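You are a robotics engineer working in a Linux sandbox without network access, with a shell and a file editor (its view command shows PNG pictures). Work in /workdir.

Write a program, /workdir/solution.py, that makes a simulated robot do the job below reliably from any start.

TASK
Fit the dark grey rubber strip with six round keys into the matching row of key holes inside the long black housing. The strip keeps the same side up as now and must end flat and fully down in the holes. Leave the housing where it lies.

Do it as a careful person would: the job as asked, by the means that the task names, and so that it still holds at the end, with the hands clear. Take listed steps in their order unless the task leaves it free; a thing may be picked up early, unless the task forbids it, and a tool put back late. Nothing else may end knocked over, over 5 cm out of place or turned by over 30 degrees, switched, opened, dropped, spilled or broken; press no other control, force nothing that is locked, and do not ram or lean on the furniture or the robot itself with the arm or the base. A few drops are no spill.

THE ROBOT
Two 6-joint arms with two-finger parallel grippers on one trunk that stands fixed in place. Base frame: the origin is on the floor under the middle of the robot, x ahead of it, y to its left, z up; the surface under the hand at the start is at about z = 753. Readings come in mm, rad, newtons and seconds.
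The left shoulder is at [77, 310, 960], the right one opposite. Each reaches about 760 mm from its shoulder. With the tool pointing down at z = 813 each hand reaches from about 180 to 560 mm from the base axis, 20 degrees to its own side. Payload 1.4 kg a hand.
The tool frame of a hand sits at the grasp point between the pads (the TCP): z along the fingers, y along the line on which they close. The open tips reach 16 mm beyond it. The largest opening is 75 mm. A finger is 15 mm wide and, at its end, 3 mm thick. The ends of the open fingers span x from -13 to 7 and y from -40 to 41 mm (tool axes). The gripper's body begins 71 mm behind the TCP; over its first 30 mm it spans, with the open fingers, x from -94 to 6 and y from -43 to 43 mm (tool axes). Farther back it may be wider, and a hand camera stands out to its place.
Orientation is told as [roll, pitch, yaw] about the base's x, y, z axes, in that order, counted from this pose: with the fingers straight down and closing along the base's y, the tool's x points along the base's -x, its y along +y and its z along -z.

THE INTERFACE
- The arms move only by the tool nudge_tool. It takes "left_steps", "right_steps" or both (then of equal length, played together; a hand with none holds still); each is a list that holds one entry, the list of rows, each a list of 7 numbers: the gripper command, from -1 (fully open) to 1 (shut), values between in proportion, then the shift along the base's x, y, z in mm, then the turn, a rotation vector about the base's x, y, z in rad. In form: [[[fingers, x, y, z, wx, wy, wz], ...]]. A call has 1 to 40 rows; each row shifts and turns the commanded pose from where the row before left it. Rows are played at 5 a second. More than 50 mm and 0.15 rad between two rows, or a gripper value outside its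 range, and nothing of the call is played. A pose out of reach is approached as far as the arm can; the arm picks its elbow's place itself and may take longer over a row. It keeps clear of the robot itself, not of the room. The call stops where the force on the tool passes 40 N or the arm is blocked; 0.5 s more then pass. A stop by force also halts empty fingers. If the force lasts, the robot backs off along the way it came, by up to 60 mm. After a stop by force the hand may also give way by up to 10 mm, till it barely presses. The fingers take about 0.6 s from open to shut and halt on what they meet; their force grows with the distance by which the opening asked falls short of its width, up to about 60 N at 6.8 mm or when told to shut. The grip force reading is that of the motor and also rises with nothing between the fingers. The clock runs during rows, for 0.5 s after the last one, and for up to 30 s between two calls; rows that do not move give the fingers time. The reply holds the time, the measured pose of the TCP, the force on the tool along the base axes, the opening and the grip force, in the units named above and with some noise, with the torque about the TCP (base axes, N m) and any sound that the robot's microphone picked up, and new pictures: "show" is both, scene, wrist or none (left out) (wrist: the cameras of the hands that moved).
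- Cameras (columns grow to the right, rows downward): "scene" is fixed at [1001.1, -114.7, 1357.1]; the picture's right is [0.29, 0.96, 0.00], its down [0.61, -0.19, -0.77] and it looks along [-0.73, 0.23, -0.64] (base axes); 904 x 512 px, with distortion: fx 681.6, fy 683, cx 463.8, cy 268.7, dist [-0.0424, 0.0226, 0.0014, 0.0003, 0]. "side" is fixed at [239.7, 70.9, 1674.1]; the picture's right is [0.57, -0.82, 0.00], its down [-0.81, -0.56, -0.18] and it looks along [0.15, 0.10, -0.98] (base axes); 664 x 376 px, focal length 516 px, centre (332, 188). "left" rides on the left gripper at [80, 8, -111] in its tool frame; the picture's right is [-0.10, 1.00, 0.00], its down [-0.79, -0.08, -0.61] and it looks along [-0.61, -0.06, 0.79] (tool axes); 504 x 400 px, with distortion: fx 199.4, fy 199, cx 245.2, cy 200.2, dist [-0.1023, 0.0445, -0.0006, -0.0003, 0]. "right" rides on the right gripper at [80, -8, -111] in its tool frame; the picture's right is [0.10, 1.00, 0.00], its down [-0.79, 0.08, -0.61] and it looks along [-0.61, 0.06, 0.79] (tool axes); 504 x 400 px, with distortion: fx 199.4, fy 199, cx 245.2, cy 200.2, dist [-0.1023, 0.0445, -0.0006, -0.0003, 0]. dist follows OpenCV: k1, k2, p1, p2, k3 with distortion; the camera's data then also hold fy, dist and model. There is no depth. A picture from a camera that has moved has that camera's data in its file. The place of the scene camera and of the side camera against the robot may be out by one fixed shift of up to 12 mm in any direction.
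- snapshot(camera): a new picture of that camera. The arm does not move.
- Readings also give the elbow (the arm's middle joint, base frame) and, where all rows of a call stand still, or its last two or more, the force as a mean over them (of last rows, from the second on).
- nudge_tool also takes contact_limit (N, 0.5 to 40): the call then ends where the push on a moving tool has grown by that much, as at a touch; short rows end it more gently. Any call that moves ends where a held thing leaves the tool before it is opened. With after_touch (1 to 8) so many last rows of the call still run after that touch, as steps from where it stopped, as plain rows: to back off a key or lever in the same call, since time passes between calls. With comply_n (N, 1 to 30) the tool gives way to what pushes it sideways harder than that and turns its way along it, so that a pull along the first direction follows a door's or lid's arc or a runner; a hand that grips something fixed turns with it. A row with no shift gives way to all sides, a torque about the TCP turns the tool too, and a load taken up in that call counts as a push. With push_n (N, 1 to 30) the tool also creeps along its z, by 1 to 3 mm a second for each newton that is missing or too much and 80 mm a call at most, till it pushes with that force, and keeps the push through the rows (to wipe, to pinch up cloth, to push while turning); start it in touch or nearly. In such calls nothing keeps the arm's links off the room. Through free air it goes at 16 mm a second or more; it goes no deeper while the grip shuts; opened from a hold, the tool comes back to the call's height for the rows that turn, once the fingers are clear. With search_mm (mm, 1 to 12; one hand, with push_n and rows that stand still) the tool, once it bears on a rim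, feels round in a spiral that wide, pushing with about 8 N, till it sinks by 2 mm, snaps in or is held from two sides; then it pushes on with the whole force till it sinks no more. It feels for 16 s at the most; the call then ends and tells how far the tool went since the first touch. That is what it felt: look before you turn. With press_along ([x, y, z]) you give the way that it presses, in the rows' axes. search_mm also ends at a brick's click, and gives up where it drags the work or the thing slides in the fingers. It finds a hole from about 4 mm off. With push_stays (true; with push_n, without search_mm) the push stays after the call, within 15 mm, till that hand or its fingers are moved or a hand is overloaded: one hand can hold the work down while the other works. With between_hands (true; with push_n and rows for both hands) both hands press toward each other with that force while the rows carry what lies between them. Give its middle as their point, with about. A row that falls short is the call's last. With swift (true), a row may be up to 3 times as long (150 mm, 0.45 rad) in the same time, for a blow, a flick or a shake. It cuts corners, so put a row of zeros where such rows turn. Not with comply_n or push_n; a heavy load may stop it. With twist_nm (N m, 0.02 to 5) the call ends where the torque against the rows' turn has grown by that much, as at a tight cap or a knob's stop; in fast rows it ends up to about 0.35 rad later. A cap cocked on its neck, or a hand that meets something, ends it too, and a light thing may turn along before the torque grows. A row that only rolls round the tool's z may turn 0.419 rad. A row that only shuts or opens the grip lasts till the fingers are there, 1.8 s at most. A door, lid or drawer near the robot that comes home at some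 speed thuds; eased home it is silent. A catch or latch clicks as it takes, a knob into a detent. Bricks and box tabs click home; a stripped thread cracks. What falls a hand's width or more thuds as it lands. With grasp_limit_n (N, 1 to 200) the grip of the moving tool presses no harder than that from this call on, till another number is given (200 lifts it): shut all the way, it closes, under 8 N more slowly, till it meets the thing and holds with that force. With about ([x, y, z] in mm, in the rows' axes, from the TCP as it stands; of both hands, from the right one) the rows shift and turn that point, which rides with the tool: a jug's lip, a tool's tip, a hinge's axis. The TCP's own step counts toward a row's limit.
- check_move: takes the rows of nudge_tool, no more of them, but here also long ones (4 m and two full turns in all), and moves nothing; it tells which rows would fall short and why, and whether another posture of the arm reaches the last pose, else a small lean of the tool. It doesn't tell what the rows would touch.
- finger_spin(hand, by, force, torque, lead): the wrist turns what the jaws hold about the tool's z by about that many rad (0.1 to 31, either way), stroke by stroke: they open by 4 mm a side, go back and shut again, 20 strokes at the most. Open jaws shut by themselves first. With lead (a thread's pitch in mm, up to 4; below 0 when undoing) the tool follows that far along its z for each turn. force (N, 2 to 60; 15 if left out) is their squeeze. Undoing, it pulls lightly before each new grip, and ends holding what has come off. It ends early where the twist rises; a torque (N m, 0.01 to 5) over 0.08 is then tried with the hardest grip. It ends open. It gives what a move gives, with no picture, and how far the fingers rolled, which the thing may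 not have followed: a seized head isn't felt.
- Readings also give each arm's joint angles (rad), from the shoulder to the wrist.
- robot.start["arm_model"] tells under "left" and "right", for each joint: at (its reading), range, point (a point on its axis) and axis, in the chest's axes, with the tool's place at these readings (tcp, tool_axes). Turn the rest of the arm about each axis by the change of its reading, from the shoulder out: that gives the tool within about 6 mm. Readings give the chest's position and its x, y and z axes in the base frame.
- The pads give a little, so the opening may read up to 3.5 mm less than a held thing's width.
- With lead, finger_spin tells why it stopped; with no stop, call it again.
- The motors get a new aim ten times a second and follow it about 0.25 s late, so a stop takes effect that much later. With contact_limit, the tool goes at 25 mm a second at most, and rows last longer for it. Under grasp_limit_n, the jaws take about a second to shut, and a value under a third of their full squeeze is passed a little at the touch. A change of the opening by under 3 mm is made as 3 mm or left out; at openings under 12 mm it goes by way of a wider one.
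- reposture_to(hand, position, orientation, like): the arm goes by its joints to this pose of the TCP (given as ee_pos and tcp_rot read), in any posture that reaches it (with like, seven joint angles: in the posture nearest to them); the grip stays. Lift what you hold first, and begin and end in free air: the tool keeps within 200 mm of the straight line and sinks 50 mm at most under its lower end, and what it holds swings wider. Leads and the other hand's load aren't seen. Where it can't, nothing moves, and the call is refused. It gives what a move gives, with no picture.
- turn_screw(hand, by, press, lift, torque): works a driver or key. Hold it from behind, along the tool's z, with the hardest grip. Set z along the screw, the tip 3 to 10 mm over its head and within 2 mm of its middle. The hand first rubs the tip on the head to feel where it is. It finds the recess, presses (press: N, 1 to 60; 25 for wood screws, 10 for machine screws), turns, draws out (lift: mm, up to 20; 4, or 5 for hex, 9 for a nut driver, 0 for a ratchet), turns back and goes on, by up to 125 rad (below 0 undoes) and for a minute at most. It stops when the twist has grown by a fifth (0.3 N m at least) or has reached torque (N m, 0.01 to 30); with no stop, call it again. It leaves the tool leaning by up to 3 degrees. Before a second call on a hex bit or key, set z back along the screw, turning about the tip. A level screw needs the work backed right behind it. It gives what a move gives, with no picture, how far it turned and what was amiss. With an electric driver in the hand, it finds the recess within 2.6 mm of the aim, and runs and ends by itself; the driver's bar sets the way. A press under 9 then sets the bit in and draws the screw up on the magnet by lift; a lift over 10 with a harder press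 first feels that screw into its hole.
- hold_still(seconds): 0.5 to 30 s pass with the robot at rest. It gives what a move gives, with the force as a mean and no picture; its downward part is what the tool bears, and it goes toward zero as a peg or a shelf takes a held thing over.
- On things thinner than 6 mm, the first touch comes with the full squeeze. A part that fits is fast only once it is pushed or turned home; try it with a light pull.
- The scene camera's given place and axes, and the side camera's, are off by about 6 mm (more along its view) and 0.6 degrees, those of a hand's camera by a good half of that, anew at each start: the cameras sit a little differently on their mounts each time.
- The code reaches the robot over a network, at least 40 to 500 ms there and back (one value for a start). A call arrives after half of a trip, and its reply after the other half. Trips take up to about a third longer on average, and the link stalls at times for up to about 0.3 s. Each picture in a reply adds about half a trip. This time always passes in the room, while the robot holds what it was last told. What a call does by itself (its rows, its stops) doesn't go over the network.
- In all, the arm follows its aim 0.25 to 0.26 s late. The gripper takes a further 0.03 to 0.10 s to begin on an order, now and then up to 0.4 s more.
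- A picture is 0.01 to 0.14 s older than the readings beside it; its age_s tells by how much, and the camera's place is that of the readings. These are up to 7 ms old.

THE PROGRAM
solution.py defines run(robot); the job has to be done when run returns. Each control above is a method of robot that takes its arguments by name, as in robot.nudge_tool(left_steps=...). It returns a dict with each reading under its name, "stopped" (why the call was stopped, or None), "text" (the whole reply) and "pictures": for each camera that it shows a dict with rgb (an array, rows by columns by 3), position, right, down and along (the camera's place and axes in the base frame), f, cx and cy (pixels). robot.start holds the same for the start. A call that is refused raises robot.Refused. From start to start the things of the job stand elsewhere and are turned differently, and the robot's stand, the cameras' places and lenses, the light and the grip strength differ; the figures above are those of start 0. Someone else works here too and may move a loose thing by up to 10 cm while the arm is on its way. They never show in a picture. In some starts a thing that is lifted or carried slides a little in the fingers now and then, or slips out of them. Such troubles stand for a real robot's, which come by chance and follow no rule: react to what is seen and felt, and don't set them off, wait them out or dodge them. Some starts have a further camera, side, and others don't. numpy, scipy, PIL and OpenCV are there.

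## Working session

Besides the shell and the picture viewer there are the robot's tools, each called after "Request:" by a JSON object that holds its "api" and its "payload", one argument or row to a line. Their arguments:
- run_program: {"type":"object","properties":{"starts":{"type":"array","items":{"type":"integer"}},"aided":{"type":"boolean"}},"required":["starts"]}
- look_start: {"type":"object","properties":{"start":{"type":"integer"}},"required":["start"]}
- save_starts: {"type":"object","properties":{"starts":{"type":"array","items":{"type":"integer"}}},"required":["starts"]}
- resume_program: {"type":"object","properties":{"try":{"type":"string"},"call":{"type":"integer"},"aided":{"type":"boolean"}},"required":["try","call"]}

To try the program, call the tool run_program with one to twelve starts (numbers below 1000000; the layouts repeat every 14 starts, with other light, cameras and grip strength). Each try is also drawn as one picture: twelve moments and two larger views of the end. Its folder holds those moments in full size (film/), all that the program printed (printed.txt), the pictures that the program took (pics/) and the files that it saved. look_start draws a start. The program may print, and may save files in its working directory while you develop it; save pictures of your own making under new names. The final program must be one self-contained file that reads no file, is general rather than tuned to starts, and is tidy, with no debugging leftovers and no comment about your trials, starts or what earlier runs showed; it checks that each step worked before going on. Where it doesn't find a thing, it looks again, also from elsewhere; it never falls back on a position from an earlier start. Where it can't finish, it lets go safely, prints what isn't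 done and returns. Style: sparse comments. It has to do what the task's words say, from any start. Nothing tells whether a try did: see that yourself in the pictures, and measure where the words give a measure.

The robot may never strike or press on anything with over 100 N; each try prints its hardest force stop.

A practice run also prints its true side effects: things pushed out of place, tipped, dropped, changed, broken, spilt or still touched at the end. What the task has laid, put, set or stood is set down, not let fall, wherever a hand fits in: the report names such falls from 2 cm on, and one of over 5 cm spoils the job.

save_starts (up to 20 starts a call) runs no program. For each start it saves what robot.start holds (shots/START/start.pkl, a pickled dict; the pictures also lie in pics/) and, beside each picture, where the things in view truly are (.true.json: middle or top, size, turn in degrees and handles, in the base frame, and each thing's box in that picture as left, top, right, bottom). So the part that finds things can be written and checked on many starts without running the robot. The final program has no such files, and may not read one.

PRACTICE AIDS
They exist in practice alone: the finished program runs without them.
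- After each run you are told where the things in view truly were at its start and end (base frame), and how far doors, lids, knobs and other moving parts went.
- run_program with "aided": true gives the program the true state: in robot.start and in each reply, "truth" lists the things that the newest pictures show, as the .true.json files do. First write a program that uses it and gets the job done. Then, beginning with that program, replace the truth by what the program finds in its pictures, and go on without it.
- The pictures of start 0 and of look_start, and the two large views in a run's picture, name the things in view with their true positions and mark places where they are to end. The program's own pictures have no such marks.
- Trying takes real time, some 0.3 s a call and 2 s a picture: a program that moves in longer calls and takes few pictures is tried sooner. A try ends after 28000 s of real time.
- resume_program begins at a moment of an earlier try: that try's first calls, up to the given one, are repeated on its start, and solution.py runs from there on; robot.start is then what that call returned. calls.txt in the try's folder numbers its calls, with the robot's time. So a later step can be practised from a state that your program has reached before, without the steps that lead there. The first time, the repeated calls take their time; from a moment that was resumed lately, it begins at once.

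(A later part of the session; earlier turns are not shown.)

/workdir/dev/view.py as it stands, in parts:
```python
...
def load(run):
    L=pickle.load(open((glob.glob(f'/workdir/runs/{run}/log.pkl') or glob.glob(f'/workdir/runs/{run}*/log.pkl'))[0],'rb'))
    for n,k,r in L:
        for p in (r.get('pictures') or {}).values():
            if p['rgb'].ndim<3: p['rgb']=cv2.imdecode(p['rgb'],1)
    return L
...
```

```bash
cd /workdir; cat src/a_base.py src/b_vision.py src/c_arm.py; cat dev/mk.sh dev/clean.py dev/devtools.py dev/sub.py dev/ins.py
```

```text
"""Fits the six-key rubber strip into the key holes of the black housing."""
import cv2
import numpy as np
from scipy import ndimage
from scipy.optimize import least_squares
from scipy.spatial import cKDTree
from scipy.spatial.transform import Rotation

norm = np.linalg.norm
EX, EY, EZ = np.eye(3)
DOWN = np.diag([-1.0, 1.0, -1.0])
TABLE = 753.0
HIGH = TABLE + 110  # the tool travels clear of everything from here up
GREEN = 0.8  # least greenness of the mat
TOP = 9.0  # height of the strip
SEAT = 2.2  # height of its top over the housing's floor, when it is fully down
WIDTH = 16.0
BITE = 3.3  # how far the fingertips reach below its top
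ROLL = 0.1  # lean of the hand away from the housing's wall
WIDE, NARROW = 33.0, 21.0  # openings of the fingers
CARRY = 42.0  # the strip is carried no higher than this
TIP = np.array([7.0, 0.0, 16.0])  # the fingers' lowest corner in the tool frame

# The parts' round marks in mm: x along the row, y toward the housing's near wall, z up.
ROW = np.array([-56.45, -33.6, -11.45, 11.45, 33.6, 56.45])
HOLES = [(x, 0, 0) for x in (-56.2, -33.6, -11.7, 11.2, 33.5, 56.7)]
POSTS = [(-69.5, 0.4, 5.2), (69.9, 0.3, 4.9), (-23.6, -7.6, 5.2), (-23.6, 6.9, 5.1), (23.5, -7.6, 5.2),
         (23.4, 6.9, 5.1), (-36.1, -34.3, 5.6), (1.3, -34.5, 5.5), (37.6, -34.4, 5.2), (-108.8, -35.4, 21.4),
         (-57.3, -35.3, 21.4), (108.4, -38.5, 19.1), (-110.9, 6.6, 18.2), (-80.6, 6.6, 20.3), (80, 4.5, 20)]
CELLS = [(x, y, 2.6) for x in (-26.55, -7.35, 9.3, 27.5) for y in (-30.15, -40.05)]
RINGS = [(39.1, -25.4, 2.1), (39.2, -42.2, 2.2), (-39.2, -21.4, -1.9)]
UNEVEN = np.array([0.2, -0.03, -0.17, -0.17, -0.03, 0.2])  # the keys' shift toward one end of the strip
STRIP = [('key', x * EX) for x in ROW]
HOUSING = [(kind, np.array(mark, float)) for kind, marks in
           (('hole', HOLES), ('post', POSTS), ('cell', CELLS), ('ring', RINGS)) for mark in marks]
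# How each mark looks: half its patch, and nested discs as (radius, depth, shade).
LOOKS = {'key': (7.2, [(6.15, 0, -1), (4.6, 1.1, 0), (2.6, 0.1, 0.5)]),
         'hole': (8.0, [(5.55, 0, 0), (5.3, 2.0, 1)]),
         'post': (3.8, [(2.8, 0, 1), (1.0, 0, 0)]),
         'ring': (4.4, [(3.8, 0, 1), (2.4, 0, 0)]),
         'cell': (6.0, [(6.7, 0, 1), (4.85, 0, 0), (4.2, 0, 1), (2.0, 0, 0)])}


class Setback(Exception):
    """A step did not work; the job is taken up again from what is seen."""


def rot(vector):
    return cv2.Rodrigues(np.asarray(vector, float))[0]


def log(R):
    return Rotation.from_matrix(R).as_rotvec()


class Pose:
    def __init__(self, p, R=np.eye(3)):
        self.p, self.R = np.asarray(p, float), R

    def __matmul__(self, other):
        if isinstance(other, Pose):
            return Pose(self @ other.p, self.R @ other.R)
        return np.asarray(other, float) @ self.R.T + self.p

    def __add__(self, shift):
        return Pose(self.p + shift, self.R)

    @property
    def inv(self):
        return Pose(-self.p @ self.R, self.R.T)

    @property
    def yaw(self):
        return np.arctan2(self.R[1, 0], self.R[0, 0])

    def flat(self, near=0.0):
        """Laid level, and turned end for end if that brings its yaw closer to `near`."""
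        return Pose(self.p, rot(EZ * (near + (self.yaw - near + np.pi / 2) % np.pi - np.pi / 2)))


HALF_TURN = Pose([0, 0, 0], rot(EZ * np.pi))


class View:
    """A picture with its camera; finds the parts by their round marks."""

    def __init__(self, picture, correction=Pose([0, 0, 0])):
        u, _, v = np.linalg.svd(np.array([picture['right'], picture['down'], picture['along']], float).T)
        self.pose = correction @ Pose(picture['position'], u @ v)
        self.focus = np.array([picture['f'], picture.get('fy', picture['f'])])
        self.centre = np.array([picture['cx'], picture['cy']])
        self.dist = picture.get('dist', [0] * 5)
        rgb = np.asarray(picture['rgb'], np.float32)
        self.size = np.array(rgb.shape[1::-1])
        self.grey = np.sqrt(rgb.mean(2) + 4)
        self.green = (rgb[..., 1] - (rgb[..., 0] + rgb[..., 2]) / 2) / np.sqrt(rgb.mean(2) + 10)

    def project(self, points):
        local = self.pose.inv @ points
        depth = np.maximum(local[..., 2], 1.0)
        x, y = local[..., 0] / depth, local[..., 1] / depth
        k1, k2, p1, p2, k3 = self.dist
        r = x * x + y * y
        gain = 1 + r * (k1 + r * (k2 + r * k3))
        return np.stack([x * gain + 2 * p1 * x * y + p2 * (r + 2 * x * x),
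                         y * gain + 2 * p2 * x * y + p1 * (r + 2 * y * y)], -1) * self.focus + self.centre

    def sample(self, image, points):
        uv = np.clip(self.project(points), -10, 5000).astype(np.float32)
        return cv2.remap(image, uv[..., 0], uv[..., 1], cv2.INTER_CUBIC, borderMode=cv2.BORDER_REPLICATE)

    def shows(self, points):
        uv = self.project(points)
        return ((uv > 3) & (uv < self.size - 4)).all(-1)

    def shows_mat(self, points):
        return self.shows(points) & (self.sample(self.green, points) > GREEN)

    def draw(self, kind, plane, pitch):
        """A mark at the plane's origin as this camera would see it, laid back onto the plane."""
        size, discs = LOOKS[kind]
        offsets = np.arange(-int(size / pitch), int(size / pitch) + 1) * pitch
        eye = plane.inv @ self.pose.p
        mark, rim = 0.0, None
        for radius, depth, shade in discs:
            x, y = np.meshgrid(offsets - depth * eye[0] / eye[2], offsets - depth * eye[1] / eye[2])
            out = norm([x, y / 1.1], 3.4, axis=0) if kind == 'cell' else np.hypot(x, y)
            cover = np.clip((radius - out) / pitch + 0.5, 0, 1)
            rim = cover if rim is None else rim
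            mark = mark + (shade - mark) * cover
        blur = np.clip(0.7 / norm(self.project(plane @ np.eye(3)[:2]) - self.project(plane.p), axis=1), 0.4, 1.2) / pitch
        return cv2.GaussianBlur((mark * rim).astype(np.float32), (0, 0), sigmaX=blur[0], sigmaY=blur[1])

    def response(self, kind, plane, reach, pitch):
        """How well a mark matches at each place of a plane; gives the map and the places."""
        mark = self.draw(kind, plane, pitch)
        n = len(mark) // 2
        xs, ys = [np.arange(-k, k + 1) * pitch for k in (np.broadcast_to(reach, 2) / pitch).astype(int) + n]
        places = plane @ np.stack(np.broadcast_arrays(xs[None], ys[:, None], 0.0), -1)
        patch = self.sample(self.green if kind == 'hole' else self.grey, places)
        match = cv2.matchTemplate(patch - patch.mean(), mark, cv2.TM_CCOEFF_NORMED)
        places = places[n:-n, n:-n]
        valid = self.shows(places)
        if kind in ('key', 'hole'):
            valid &= (self.sample(self.green, places) > GREEN) == (kind == 'hole')
        return match * valid, places

    def spot(self, kind, plane, reach):
        match, places = self.response(kind, plane, reach, 0.25)
        j, i = np.unravel_index(match.argmax(), match.shape)
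        if match[j, i] < 0.6 or not (0 < i < match.shape[1] - 1 and 0 < j < match.shape[0] - 1):
            return None
        shift = [(c - a) / (2 * (2 * b - a - c) + 1e-9) for a, b, c in (match[j, i - 1:i + 2], match[j - 1:j + 2, i])]
        return self.project(places[j, i] + plane.R[:, :2] @ shift * 0.25), match[j, i]

    def solve(self, marks, pixels, guess, prior, give):
        """The pose that puts these marks on these pixels, turned from the prior as far as `give` allows."""
        def pose(x):
            return guess @ Pose(x[:3], rot(x[3:]))

        def misses(x):
            return np.r_[(self.project(pose(x) @ marks) - pixels).ravel() / 0.2, log(prior.T @ pose(x).R) / give]

        def robust(z):
            rho = np.array([np.log1p(z / 4) * 4, 1 / (1 + z / 4), -0.25 / (1 + z / 4) ** 2])
            rho[:, -3:] = [z[-3:], [1] * 3, [0] * 3]
            return rho

        scale = [1, 1, 1, 0.01, 0.01, 0.01]
        x = least_squares(misses, np.zeros(6), loss='soft_l1', x_scale=scale, max_nfev=20).x
        best = least_squares(misses, x, loss=robust, x_scale=scale, max_nfev=20)
        return pose(best.x), norm(best.fun[:-3].reshape(-1, 2), axis=1) * 0.2

    def fit(self, model, guess, give, reach=0.0, prior=None):
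        """Fits a part that lies within `reach` of the guess. The result carries a score."""
        prior = guess.R if prior is None else prior
        if reach:
            votes = sum(ndimage.maximum_filter(np.maximum(self.response(kind, guess @ Pose(mark), reach, 0.5)[0], 0.4), 7)
                        for kind, mark in model)
            j, i = np.unravel_index(ndimage.gaussian_filter(votes, 2, mode='nearest').argmax(), votes.shape)
            guess = guess @ Pose([(i - len(votes) // 2) * 0.5, (j - len(votes) // 2) * 0.5, 0])
        for window in (3.5, 2.0, 1.5):
            seen = [(mark, *hit) for kind, mark in model if (hit := self.spot(kind, guess @ Pose(mark), window))]
            if len(seen) < 4:
                return None
            marks, pixels, quality = map(np.array, zip(*seen))
            guess, misses = self.solve(marks, pixels, guess, prior, np.array(give))
        guess.marks, guess.score = marks[misses < 0.8], quality[misses < 0.8].sum()
        guess.misses = misses  # dev
        return guess if len(guess.marks) >= 4 else None

    def rows(self, kind, plane, reach):
        """The likeliest rows of six marks about a plane."""
        match, places = self.response(kind, plane, reach, 0.8)
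        peaks = (match == ndimage.maximum_filter(match, 11)) & (match > 0.45)
        order = np.argsort(-match[peaks])[:200]
        points, weights = places[peaks][order], match[peaks][order]
        a, b = np.triu_indices(len(points), 1)
        spans, chains = points[b] - points[a], []
        for first, last in [(0, 5), (0, 4), (1, 5), (0, 3), (1, 4), (2, 5)]:
            length = ROW[last] - ROW[first]
            fits = np.abs(norm(spans, axis=1) / length - 1) < 0.15
            chains.append(points[a[fits], None] + spans[fits, None] * ((ROW - ROW[first]) / length)[:, None])
        chains = np.concatenate(chains)
        if not len(chains):
            return
        gaps, nearest = cKDTree(points).query(chains)
        scores = (weights[nearest] * np.clip(1.3 - gaps / 3, 0, 1)).sum(1)
        for _ in range(4):
            k = scores.argmax()
            if scores[k] < 2.2:
                return
            along, hit = (chains[k, -1] - chains[k, 0]) @ plane.R, gaps[k] < 3
            guess = Pose(chains[k].mean(0), plane.R @ rot(EZ * np.arctan2(along[1], along[0])))
            yield self.solve(np.outer(ROW[hit], EX), self.project(points[nearest[k, hit]]), guess, guess.R,
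                             np.array([0.02, 0.05, 1]))[0], guess.R
            scores[norm(chains.mean(1) - guess.p, axis=1) < 6] = 0

    def find_strip(self, plane, reach):
        fits = [self.fit(STRIP, guess, (0.02, 0.05, 1), prior=R) for guess, R in self.rows('key', plane, reach)]
        return max((f for f in fits if f and len(f.marks) >= 5), key=lambda f: f.score, default=None)

    def find_housing(self, plane, reach):
        fits = [self.fit(HOUSING, guess @ end, (0.05, 0.05, 1), prior=R @ end.R)
                for guess, R in self.rows('hole', plane, reach) for end in (Pose([0, 0, 0]), HALF_TURN)]
        return max((f for f in fits if f and len(f.marks) >= 11), key=lambda f: f.score, default=None)


class Arm:
    """One arm. Its readings are set right by the housing, and its joints' friction is allowed for."""
    JOINTS = [0, 1, 3, 4, 5, 6]
    FRICTION = np.array([2.8, 14.0, 5.5, 2.5, 3.3, 4.5]) / 1000  # how far each joint trails its command, in rad

    def __init__(self, robot, side):
        self.robot, self.side = robot, side
        start, joints = robot.start, self.JOINTS
        model = start['arm_model'][side]
        chest = Pose(start['chest position'], Rotation.from_matrix(np.array(start['chest axes']).T).as_matrix())
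        self.at, self.limits = np.array(model['at'])[joints], np.array(model['range'])[joints]
        self.points = chest @ np.array(model['point'])[joints]
        self.axes = np.array(model['axis'])[joints] @ chest.R.T
        self.axes /= norm(self.axes, axis=1)[:, None]
        self.tool = chest @ Pose(model['tcp'], Rotation.from_matrix(np.array(model['tool_axes']).T).as_matrix())
        self.sag, self.trim, self.moves = np.zeros(6), np.zeros(6), 0
        self.lean, self.shift, self.calibrated = np.eye(3), np.zeros(3), False
        self.tip = TIP
        self.read(start)
        self.grip_to(self.opening)
        self.aim = self.raw

    def fk(self, q):
        link, axes, points = Pose([0, 0, 0]), [], []
        for axis, point, angle in zip(self.axes, self.points, q - self.at):
            axes.append(link.R @ axis)
            points.append(link @ point)
            turn = rot(axis * angle)
            link = link @ Pose(point - turn @ point, turn)
        tool = link @ self.tool
        return tool, np.vstack([np.cross(axes, tool.p - points).T, np.transpose(axes)])

    def ik(self, raw, q=None):
        q = self.q if q is None else q
        weight = np.array([1, 1, 1, 200, 200, 200.0])
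        for _ in range(30):
            tool, J = self.fk(q)
            miss = np.r_[raw.p - tool.p, log(raw.R @ tool.R.T)] * weight
            if norm(miss) < 0.01:
                break
            J = J * weight[:, None]
            step = J.T @ np.linalg.solve(J @ J.T + 10 * np.eye(6), miss)
            q = np.clip(q + step * min(1, 0.4 / np.abs(step).max()), *self.limits.T)
        return q, norm(miss) < 0.5

    def swing(self, p):
        away = p - self.points[0]
        return rot(EZ * np.arctan2(away[1], away[0]))

    def skew(self, p):
        return self.swing(p) @ self.lean @ self.swing(p).T

    def as_read(self, pose):
        p = pose.p - self.shift
        return Pose(p, self.skew(p).T @ pose.R)

    @property
    def pose(self):
        return Pose(self.raw.p + self.shift, self.skew(self.raw.p) @ self.raw.R)

    def correct(self, seen, known):
        """Corrects the readings so that what the camera sees lies where it is known to lie."""
        local, swing = self.pose.inv @ seen.p, self.swing(self.raw.p)
        self.lean = swing.T @ known.R @ seen.R.T @ swing @ self.lean
        self.shift = self.shift + known.p - self.pose @ local

    def reaches(self, pose, bend=0.78):
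        """Whether the tool gets there with the elbow still bent this much; a straighter arm is unsteady."""
        q, ok = self.ik(self.as_read(pose))
        return ok and q[2] > bend and np.all(np.abs(q - self.limits.mean(1)) < np.ptp(self.limits, axis=1) / 2 - 0.04)

    def nearest(self, pose):
        """This pose, drawn toward the shoulder till it is within reach."""
        for _ in range(40):
            if self.reaches(pose):
                break
            pose = pose + self.swing(pose.p) @ (-5 * EX)
        return pose

    def grasp(self, tilt, bite=BITE, roll=0.0):
        """The tool's pose in the strip's frame."""
        hand = rot(-EY * tilt) @ DOWN
        return Pose([0, 0, 0], rot(EX * roll)) @ Pose(np.array([-4, 0, -bite]) - hand @ self.tip, hand)

    def read(self, reply):
        side = self.side
        self.raw = Pose(reply[side + '_ee_pos'], Rotation.from_euler('xyz', reply[side + '_tcp_rot']).as_matrix() @ DOWN)
        self.opening = reply[side + '_opening']
        self.q = self.ik(self.raw, np.array(reply[side + '_joint angles'])[self.JOINTS])[0]

    def play(self, rows, **options):
        grip = float(np.clip(self.grip, -1, 1))
        reply = self.robot.nudge_tool(**{self.side + '_steps': [[[grip, *map(float, row)] for row in rows]]}, **options)
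        self.read(reply)
        if reply['stopped'] or 'out of reach' in reply['text']:
            self.aim = self.raw
            if np.any(rows):
                raise Setback('the %s arm was stopped' % self.side)
        return reply

    def send(self, aim, step=30.0):
        """Takes the command in a straight line to this aim."""
        shift, turn = aim.p - self.aim.p, log(aim.R @ self.aim.R.T)
        n = int(np.clip(np.ceil(max(norm(shift) / step, norm(turn) / min(0.13, step / 150))), 1, 40))
        self.aim = aim
        self.play([np.r_[shift, turn] / n] * n)

    def move(self, pose, step=30.0, free=True):
        """Moves the tool itself to this pose. Where it may touch something, a miss is made up only a little."""
        raw = self.as_read(pose)
        goal, ok = self.ik(raw)
        if not ok:
            raise Setback('a pose is out of reach')
        back = log(self.raw.R @ raw.R.T)
        share = min(1.0, 15 / max(norm(raw.p - self.raw.p), 200 * norm(back), 1e-6))
        last_leg = goal - self.ik(Pose(raw.p + (self.raw.p - raw.p) * share, rot(back * share) @ raw.R), goal)[0]
        way = np.sign(last_leg) * (np.abs(last_leg) > [0.0005, 0.001, 0.001, 0.002, 0.0015, 0.003])
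        middle = self.sag if free else self.sag + self.trim
        lag = np.clip(self.ik(self.aim)[0] - self.q, middle - self.FRICTION, middle + self.FRICTION)
        lead = np.where(way != 0, middle + way * self.FRICTION, lag)
        self.send(self.fk(np.clip(goal + lead, *self.limits.T))[0], step)
        miss = np.clip(goal - self.q, -0.015, 0.015) * (way != 0)
        if free:
            self.moves += 1
            self.sag, self.trim = np.clip(self.sag + max(0.35, 0.8 / self.moves) * miss, -0.03, 0.03), np.zeros(6)
        else:
            self.trim = np.clip(self.trim + 0.3 * miss, -0.007, 0.007)
        say('      mv', self.raw.p - raw.p, 'bend', self.q[2], self.sag * 1000, self.trim * 1000)

    def rise(self, height, step=30.0):
        for _ in range(5):
            if self.pose.p[2] > height - 4:
                return
            self.move(self.nearest(self.pose + (height - self.pose.p[2]) * EZ), step)
        raise Setback('the %s arm does not rise' % self.side)

    def touch(self, depth):
        """Goes down in short steps till the tool no longer follows."""
        heights = [self.raw.p[2]]
        for _ in range(int(depth / 2) + 5):
            self.send(self.aim + -2 * EZ)
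            heights.append(self.raw.p[2])
            if len(heights) > 4 and np.abs(np.diff(heights[-5:])).max() < 0.65:
                say('touch', np.diff(heights))
                return
        raise Setback('nothing was touched')

    def grip_to(self, opening):
        """Sets the opening that goes with the next move."""
        self.grip = 1 - opening / 37.5

    def fingers(self, opening, rows=5, **options):
        before = self.raw.p, self.opening  # dev
        self.grip_to(opening)
        self.play(np.zeros((rows, 6)), **options)
        say('fingers', before[1], self.opening, self.raw.p - before[0])

    def look(self):
        """A picture from the hand, once it is at rest."""
        for _ in range(3):
            before = self.raw.p
            picture = self.play(np.zeros((1, 6)), show='wrist')['pictures'][self.side]
            if norm(self.raw.p - before) < 2:
                break
        return View(picture, self.pose @ self.raw.inv)
#!/bin/bash
cd /workdir; cat src/a_base.py src/b_vision.py src/c_arm.py "$@" dev/devtools.py > solution.py; python -c "import ast;ast.parse(open('/workdir/solution.py').read())"
import re
s=''.join(open(f'/workdir/src/{n}.py').read() for n in ('a_base','b_vision','c_arm','d_job'))
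s=''.join(l for l in s.splitlines(True) if not re.match(r'\s*say\(',l) and '# dev' not in l)
open('/workdir/solution.py','w').write(s)
compile(s,'s','exec'); assert 'say(' not in s and 'tru(' not in s
print(len(s.splitlines()),'lines; longest',max(map(len,s.splitlines())))

import pickle, traceback
np.set_printoptions(precision=2, suppress=True, linewidth=220)
LOG = []; TXT = []
def say(*a): TXT.append(f'[{len(LOG)-1}] ' + ' '.join(str(np.round(x, 2)) if isinstance(x, (float, np.floating)) else str(x) for x in a))
def eul(R): return np.degrees(Rotation.from_matrix(R).as_euler('xyz'))
def ps(P): return None if P is None else f'{P.p} {eul(P.R)}' + (f' n={len(P.marks)}/{len(P.misses)} rms={np.sqrt((P.misses[P.misses<.8]**2).mean()):.2f}' if hasattr(P, 'marks') else '')
def true(name='silicone key strip'):
    for n, k, r in LOG[::-1]:
        for t in r.get('truth') or []:
            if t['name'] == name: return t
def tru():
    s, h = true(), true('key holes')
    return '' if not s or not h else f"T {s['centre']} {s['yaw']} {s['tilt']} {s['foot_top_z']} H {h['top'][:2]} {h['yaw']}"
class Spy:
    def __init__(s, robot):
        s.r = robot; s.start = robot.start; s.Refused = robot.Refused; LOG.clear(); TXT.clear(); LOG.append(('start', {}, dict(robot.start)))
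    def __getattr__(s, name):
        def f(**kw):
            r = getattr(s.r, name)(**kw); LOG.append((name, kw, dict(r)))
            if r.get('stopped'): say('STOPPED', r['stopped'][:150])
            for line in r['text'].split('\n'):
                if any(w in line for w in ('short', 'sound', 'heard', 'thud', 'click', 'reach')): say('TEXT', line[:200])
            return r
        return f
_run = run
def run(robot):
    try: _run(Spy(robot))
    except Exception: say(traceback.format_exc()); print('CRASH')
    finally:
        for n, k, r in LOG:
            r['pictures'] = {c: dict(p, rgb=cv2.imencode('.png', np.asarray(p['rgb']))[1]) for c, p in (r.get('pictures') or {}).items()}
        pickle.dump(LOG, open('log.pkl', 'wb')); open('log.txt', 'w').write('\n'.join(TXT) + '\n')
def sub(f,a,b):
    f='/workdir/src/'+{'A':'a_base','B':'b_vision','C':'c_arm','D':'d_job'}[f]+'.py'
    s=open(f).read(); assert s.count(a)==1,(f,s.count(a),a); open(f,'w').write(s.replace(a,b))
def cut(f,a,b,new):
    f='/workdir/src/'+{'A':'a_base','B':'b_vision','C':'c_arm','D':'d_job'}[f]+'.py'
    s=open(f).read(); assert s.count(a)==1,(f,s.count(a),a); i=s.index(a); j=s.index(b,i+1) if b else len(s); open(f,'w').write(s[:i]+new+s[j:])
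import re,sys,glob
num=lambda s:[float(x) for x in re.findall(r'-?\d+\.?\d*',s)]
for f in sorted(sum([glob.glob(f'/workdir/runs/{a}*/log.txt') for a in sys.argv[1:]],[])):
    o=f.split('/')[3][4:]+': '; m=0
    for l in open(f):
        if '] miss' in l: m+=1
        elif '] bite' in l: o+='m%d b%.1f '%(m,num(l)[1]); m=0
        elif '] tip ' in l: o+='tip%.1f '%num(l)[3]
        elif '] direction' in l: o+='dir%.0f '%num(l)[1]
        elif ' rel ' in l:
            v=num(l.split('fit')[1]); o+='%.1f/%.1f '%(v[0],v[1]) if v[1]<13 else '^'
        elif '] release' in l: v=num(l); o+='REL(%.1f rose %.1f lift %.1f) '%(v[1],v[4],v[5])
        elif '] PLAN' in l: w=l.split(); o+='<%s%.0f%s> '%(w[2][0],float(w[3]),'' if w[4]=='None' else '*')
        elif 'SETBACK' in l: o+='!!['+l.split('SETBACK')[1].strip()+'@%d] '%num(l)[0]
        elif 'STOPPED' in l or 'TEXT' in l or 'NOTE' in l: o+='{'+re.sub(" +"," ",l.strip())[:110 if "NOTE" in l else 70]+'} '
        elif 'Traceback' in l: o+='CRASH '
    print(o)
```

```bash
cd /workdir; dev/mk.sh src/d_job.py; cat dev/x7.py | head -60; cat shots/0/pics/*scene.true.json | python -c "
import json,sys
d=json.load(sys.stdin)
for t in (d if isinstance(d,list) else d.get('things',d)): print(t)
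" | cut -c1-330
```

```text
import random
_ins = Job.insert
def insert(self):
    self.drops = getattr(self, 'drops', 0) + 1
    if self.drops > 5: return _ins(self)
    arm = self.arm
    u = random.random() * 1.35
    goal = over_seat(self.housing, CARRY - 3) @ self.held.inv
    if u < 1:
        a = arm.pose
        arm.move(Pose(a.p + (goal.p - a.p) * u, rot(log(goal.R @ a.R.T) * u) @ a.R), step=20)
    else:
        self.hover(CARRY - 3); self.hover(CARRY - 3 - (u - 1) / .35 * 27)
    arm.look(); t0 = true()
    arm.fingers(NARROW); arm.fingers(NARROW); arm.look(); t = true(); h = true('key holes')
    H = Pose(h['top'], rot(EZ * np.radians(h['yaw'])))
    say('NOTE DROP u', u, 'from', (H.inv @ t0['centre']).round(), 'to', (H.inv @ t['centre']).round(), 'tilt', t['tilt'], 'yaw', (t['yaw'] - h['yaw'] + 90) % 180 - 90)
    self.bad = t['tilt'] > 20
    raise Setback('dropped')
Job.insert = insert
_att = Job.attempt
def attempt(self):
    if getattr(self, 'bad', 0):
        self.bad += 1
        if self.bad > 3: return
    _att(self)
Job.attempt = attempt
{'name': 'silicone key strip', 'centre': [497.0, 40.0, 757.0], 'size': [131.0, 16.0, 9.0], 'yaw': 34.0, 'tilt': 0, 'foot_top_z': [753.0, 762.0], 'box': [412, 346, 509, 410]}
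{'name': 'key holes', 'top': [507.0, -85.0, 755.0], 'size': [133.0, 18.0], 'yaw': -15.0}
{'name': 'lot card', 'centre': [416.0, -250.0, 761.0], 'size': [127.0, 76.0, 2.0], 'yaw': -90.0, 'tilt': 0, 'foot_top_z': [760.0, 762.0], 'box': [138, 345, 256, 418]}
{'name': 'panel housing', 'centre': [501.0, -105.0, 768.0], 'size': [264.0, 70.0, 30.0], 'yaw': -15.0, 'tilt': 0, 'foot_top_z': [753.0, 783.0], 'box': [281, 317, 374, 523]}
{'name': 'key strip tray', 'centre': [540.0, -250.0, 771.0], 'size': [105.0, 160.0, 22.0], 'yaw': -92.0, 'tilt': 0, 'foot_top_z': [760.0, 782.0], 'box': [131, 389, 252, 543]}
{'name': 'circuit board', 'centre': [464.0, -407.0, 793.0], 'size': [148.0, 59.0, 11.0], 'yaw': -135.0, 'tilt': 7, 'foot_top_z': [778.0, 808.0], 'box': [-14, 387, 87, 485]}
{'name': 'circuit board', 'centre': [479.0, -399.0, 766.0], 'size': [148.0, 59.0, 11.0], 'yaw': -105.0, 'tilt': 5, 'foot_top_z': [758.0, 773.0], 'box': [68, 428, 118, 480]}
{'name': 'circuit board', 'centre': [466.0, -426.0, 783.0], 'size': [148.0, 59.0, 11.0], 'yaw': -93.0, 'tilt': 166, 'foot_top_z': [767.0, 800.0], 'box': [-14, 401, 97, 462]}
{'name': 'circuit board', 'centre': [511.0, -396.0, 765.0], 'size': [148.0, 59.0, 11.0], 'yaw': -149.0, 'tilt': 173, 'foot_top_z': [750.0, 780.0], 'box': [35, 449, 110, 523]}
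{'name': 'circuit board', 'centre': [523.0, -404.0, 784.0], 'size': [148.0, 59.0, 11.0], 'yaw': -115.0, 'tilt': 6, 'foot_top_z': [771.0, 798.0], 'box': [-13, 446, 97, 523]}
{'name': 'circuit board', 'centre': [546.0, -401.0, 772.0], 'size': [148.0, 59.0, 11.0], 'yaw': 94.0, 'tilt': 12, 'foot_top_z': [758.0, 785.0], 'box': [-2, 456, 116, 536]}
{'name': 'circuit board', 'centre': [493.0, -449.0, 774.0], 'size': [148.0, 59.0, 11.0], 'yaw': -126.0, 'tilt': 10, 'foot_top_z': [761.0, 787.0]}
{'name': 'inspection stamp', 'centre': [450.0, 185.0, 792.0], 'size': [62.0, 32.0, 78.0], 'yaw': 0.0, 'tilt': 0, 'foot_top_z': [753.0, 831.0], 'handles': [[450.0, 185.0, 814.0]], 'box': [539, 279, 580, 345]}
{'name': 'circuit board', 'centre': [599.0, -396.0, 771.0], 'size': [148.0, 59.0, 11.0], 'yaw': -84.0, 'tilt': 10, 'foot_top_z': [758.0, 785.0], 'box': [-13, 518, 119, 541]}
{'name': 'circuit board', 'centre': [528.0, -469.0, 774.0], 'size': [148.0, 59.0, 11.0], 'yaw': -139.0, 'tilt': 164, 'foot_top_z': [749.0, 799.0], 'box': [-11, 500, 33, 534]}
{'name': 'circuit board', 'centre': [551.0, -475.0, 776.0], 'size': [148.0, 59.0, 11.0], 'yaw': -115.0, 'tilt': 15, 'foot_top_z': [758.0, 795.0], 'box': [-13, 504, 9, 539]}
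```

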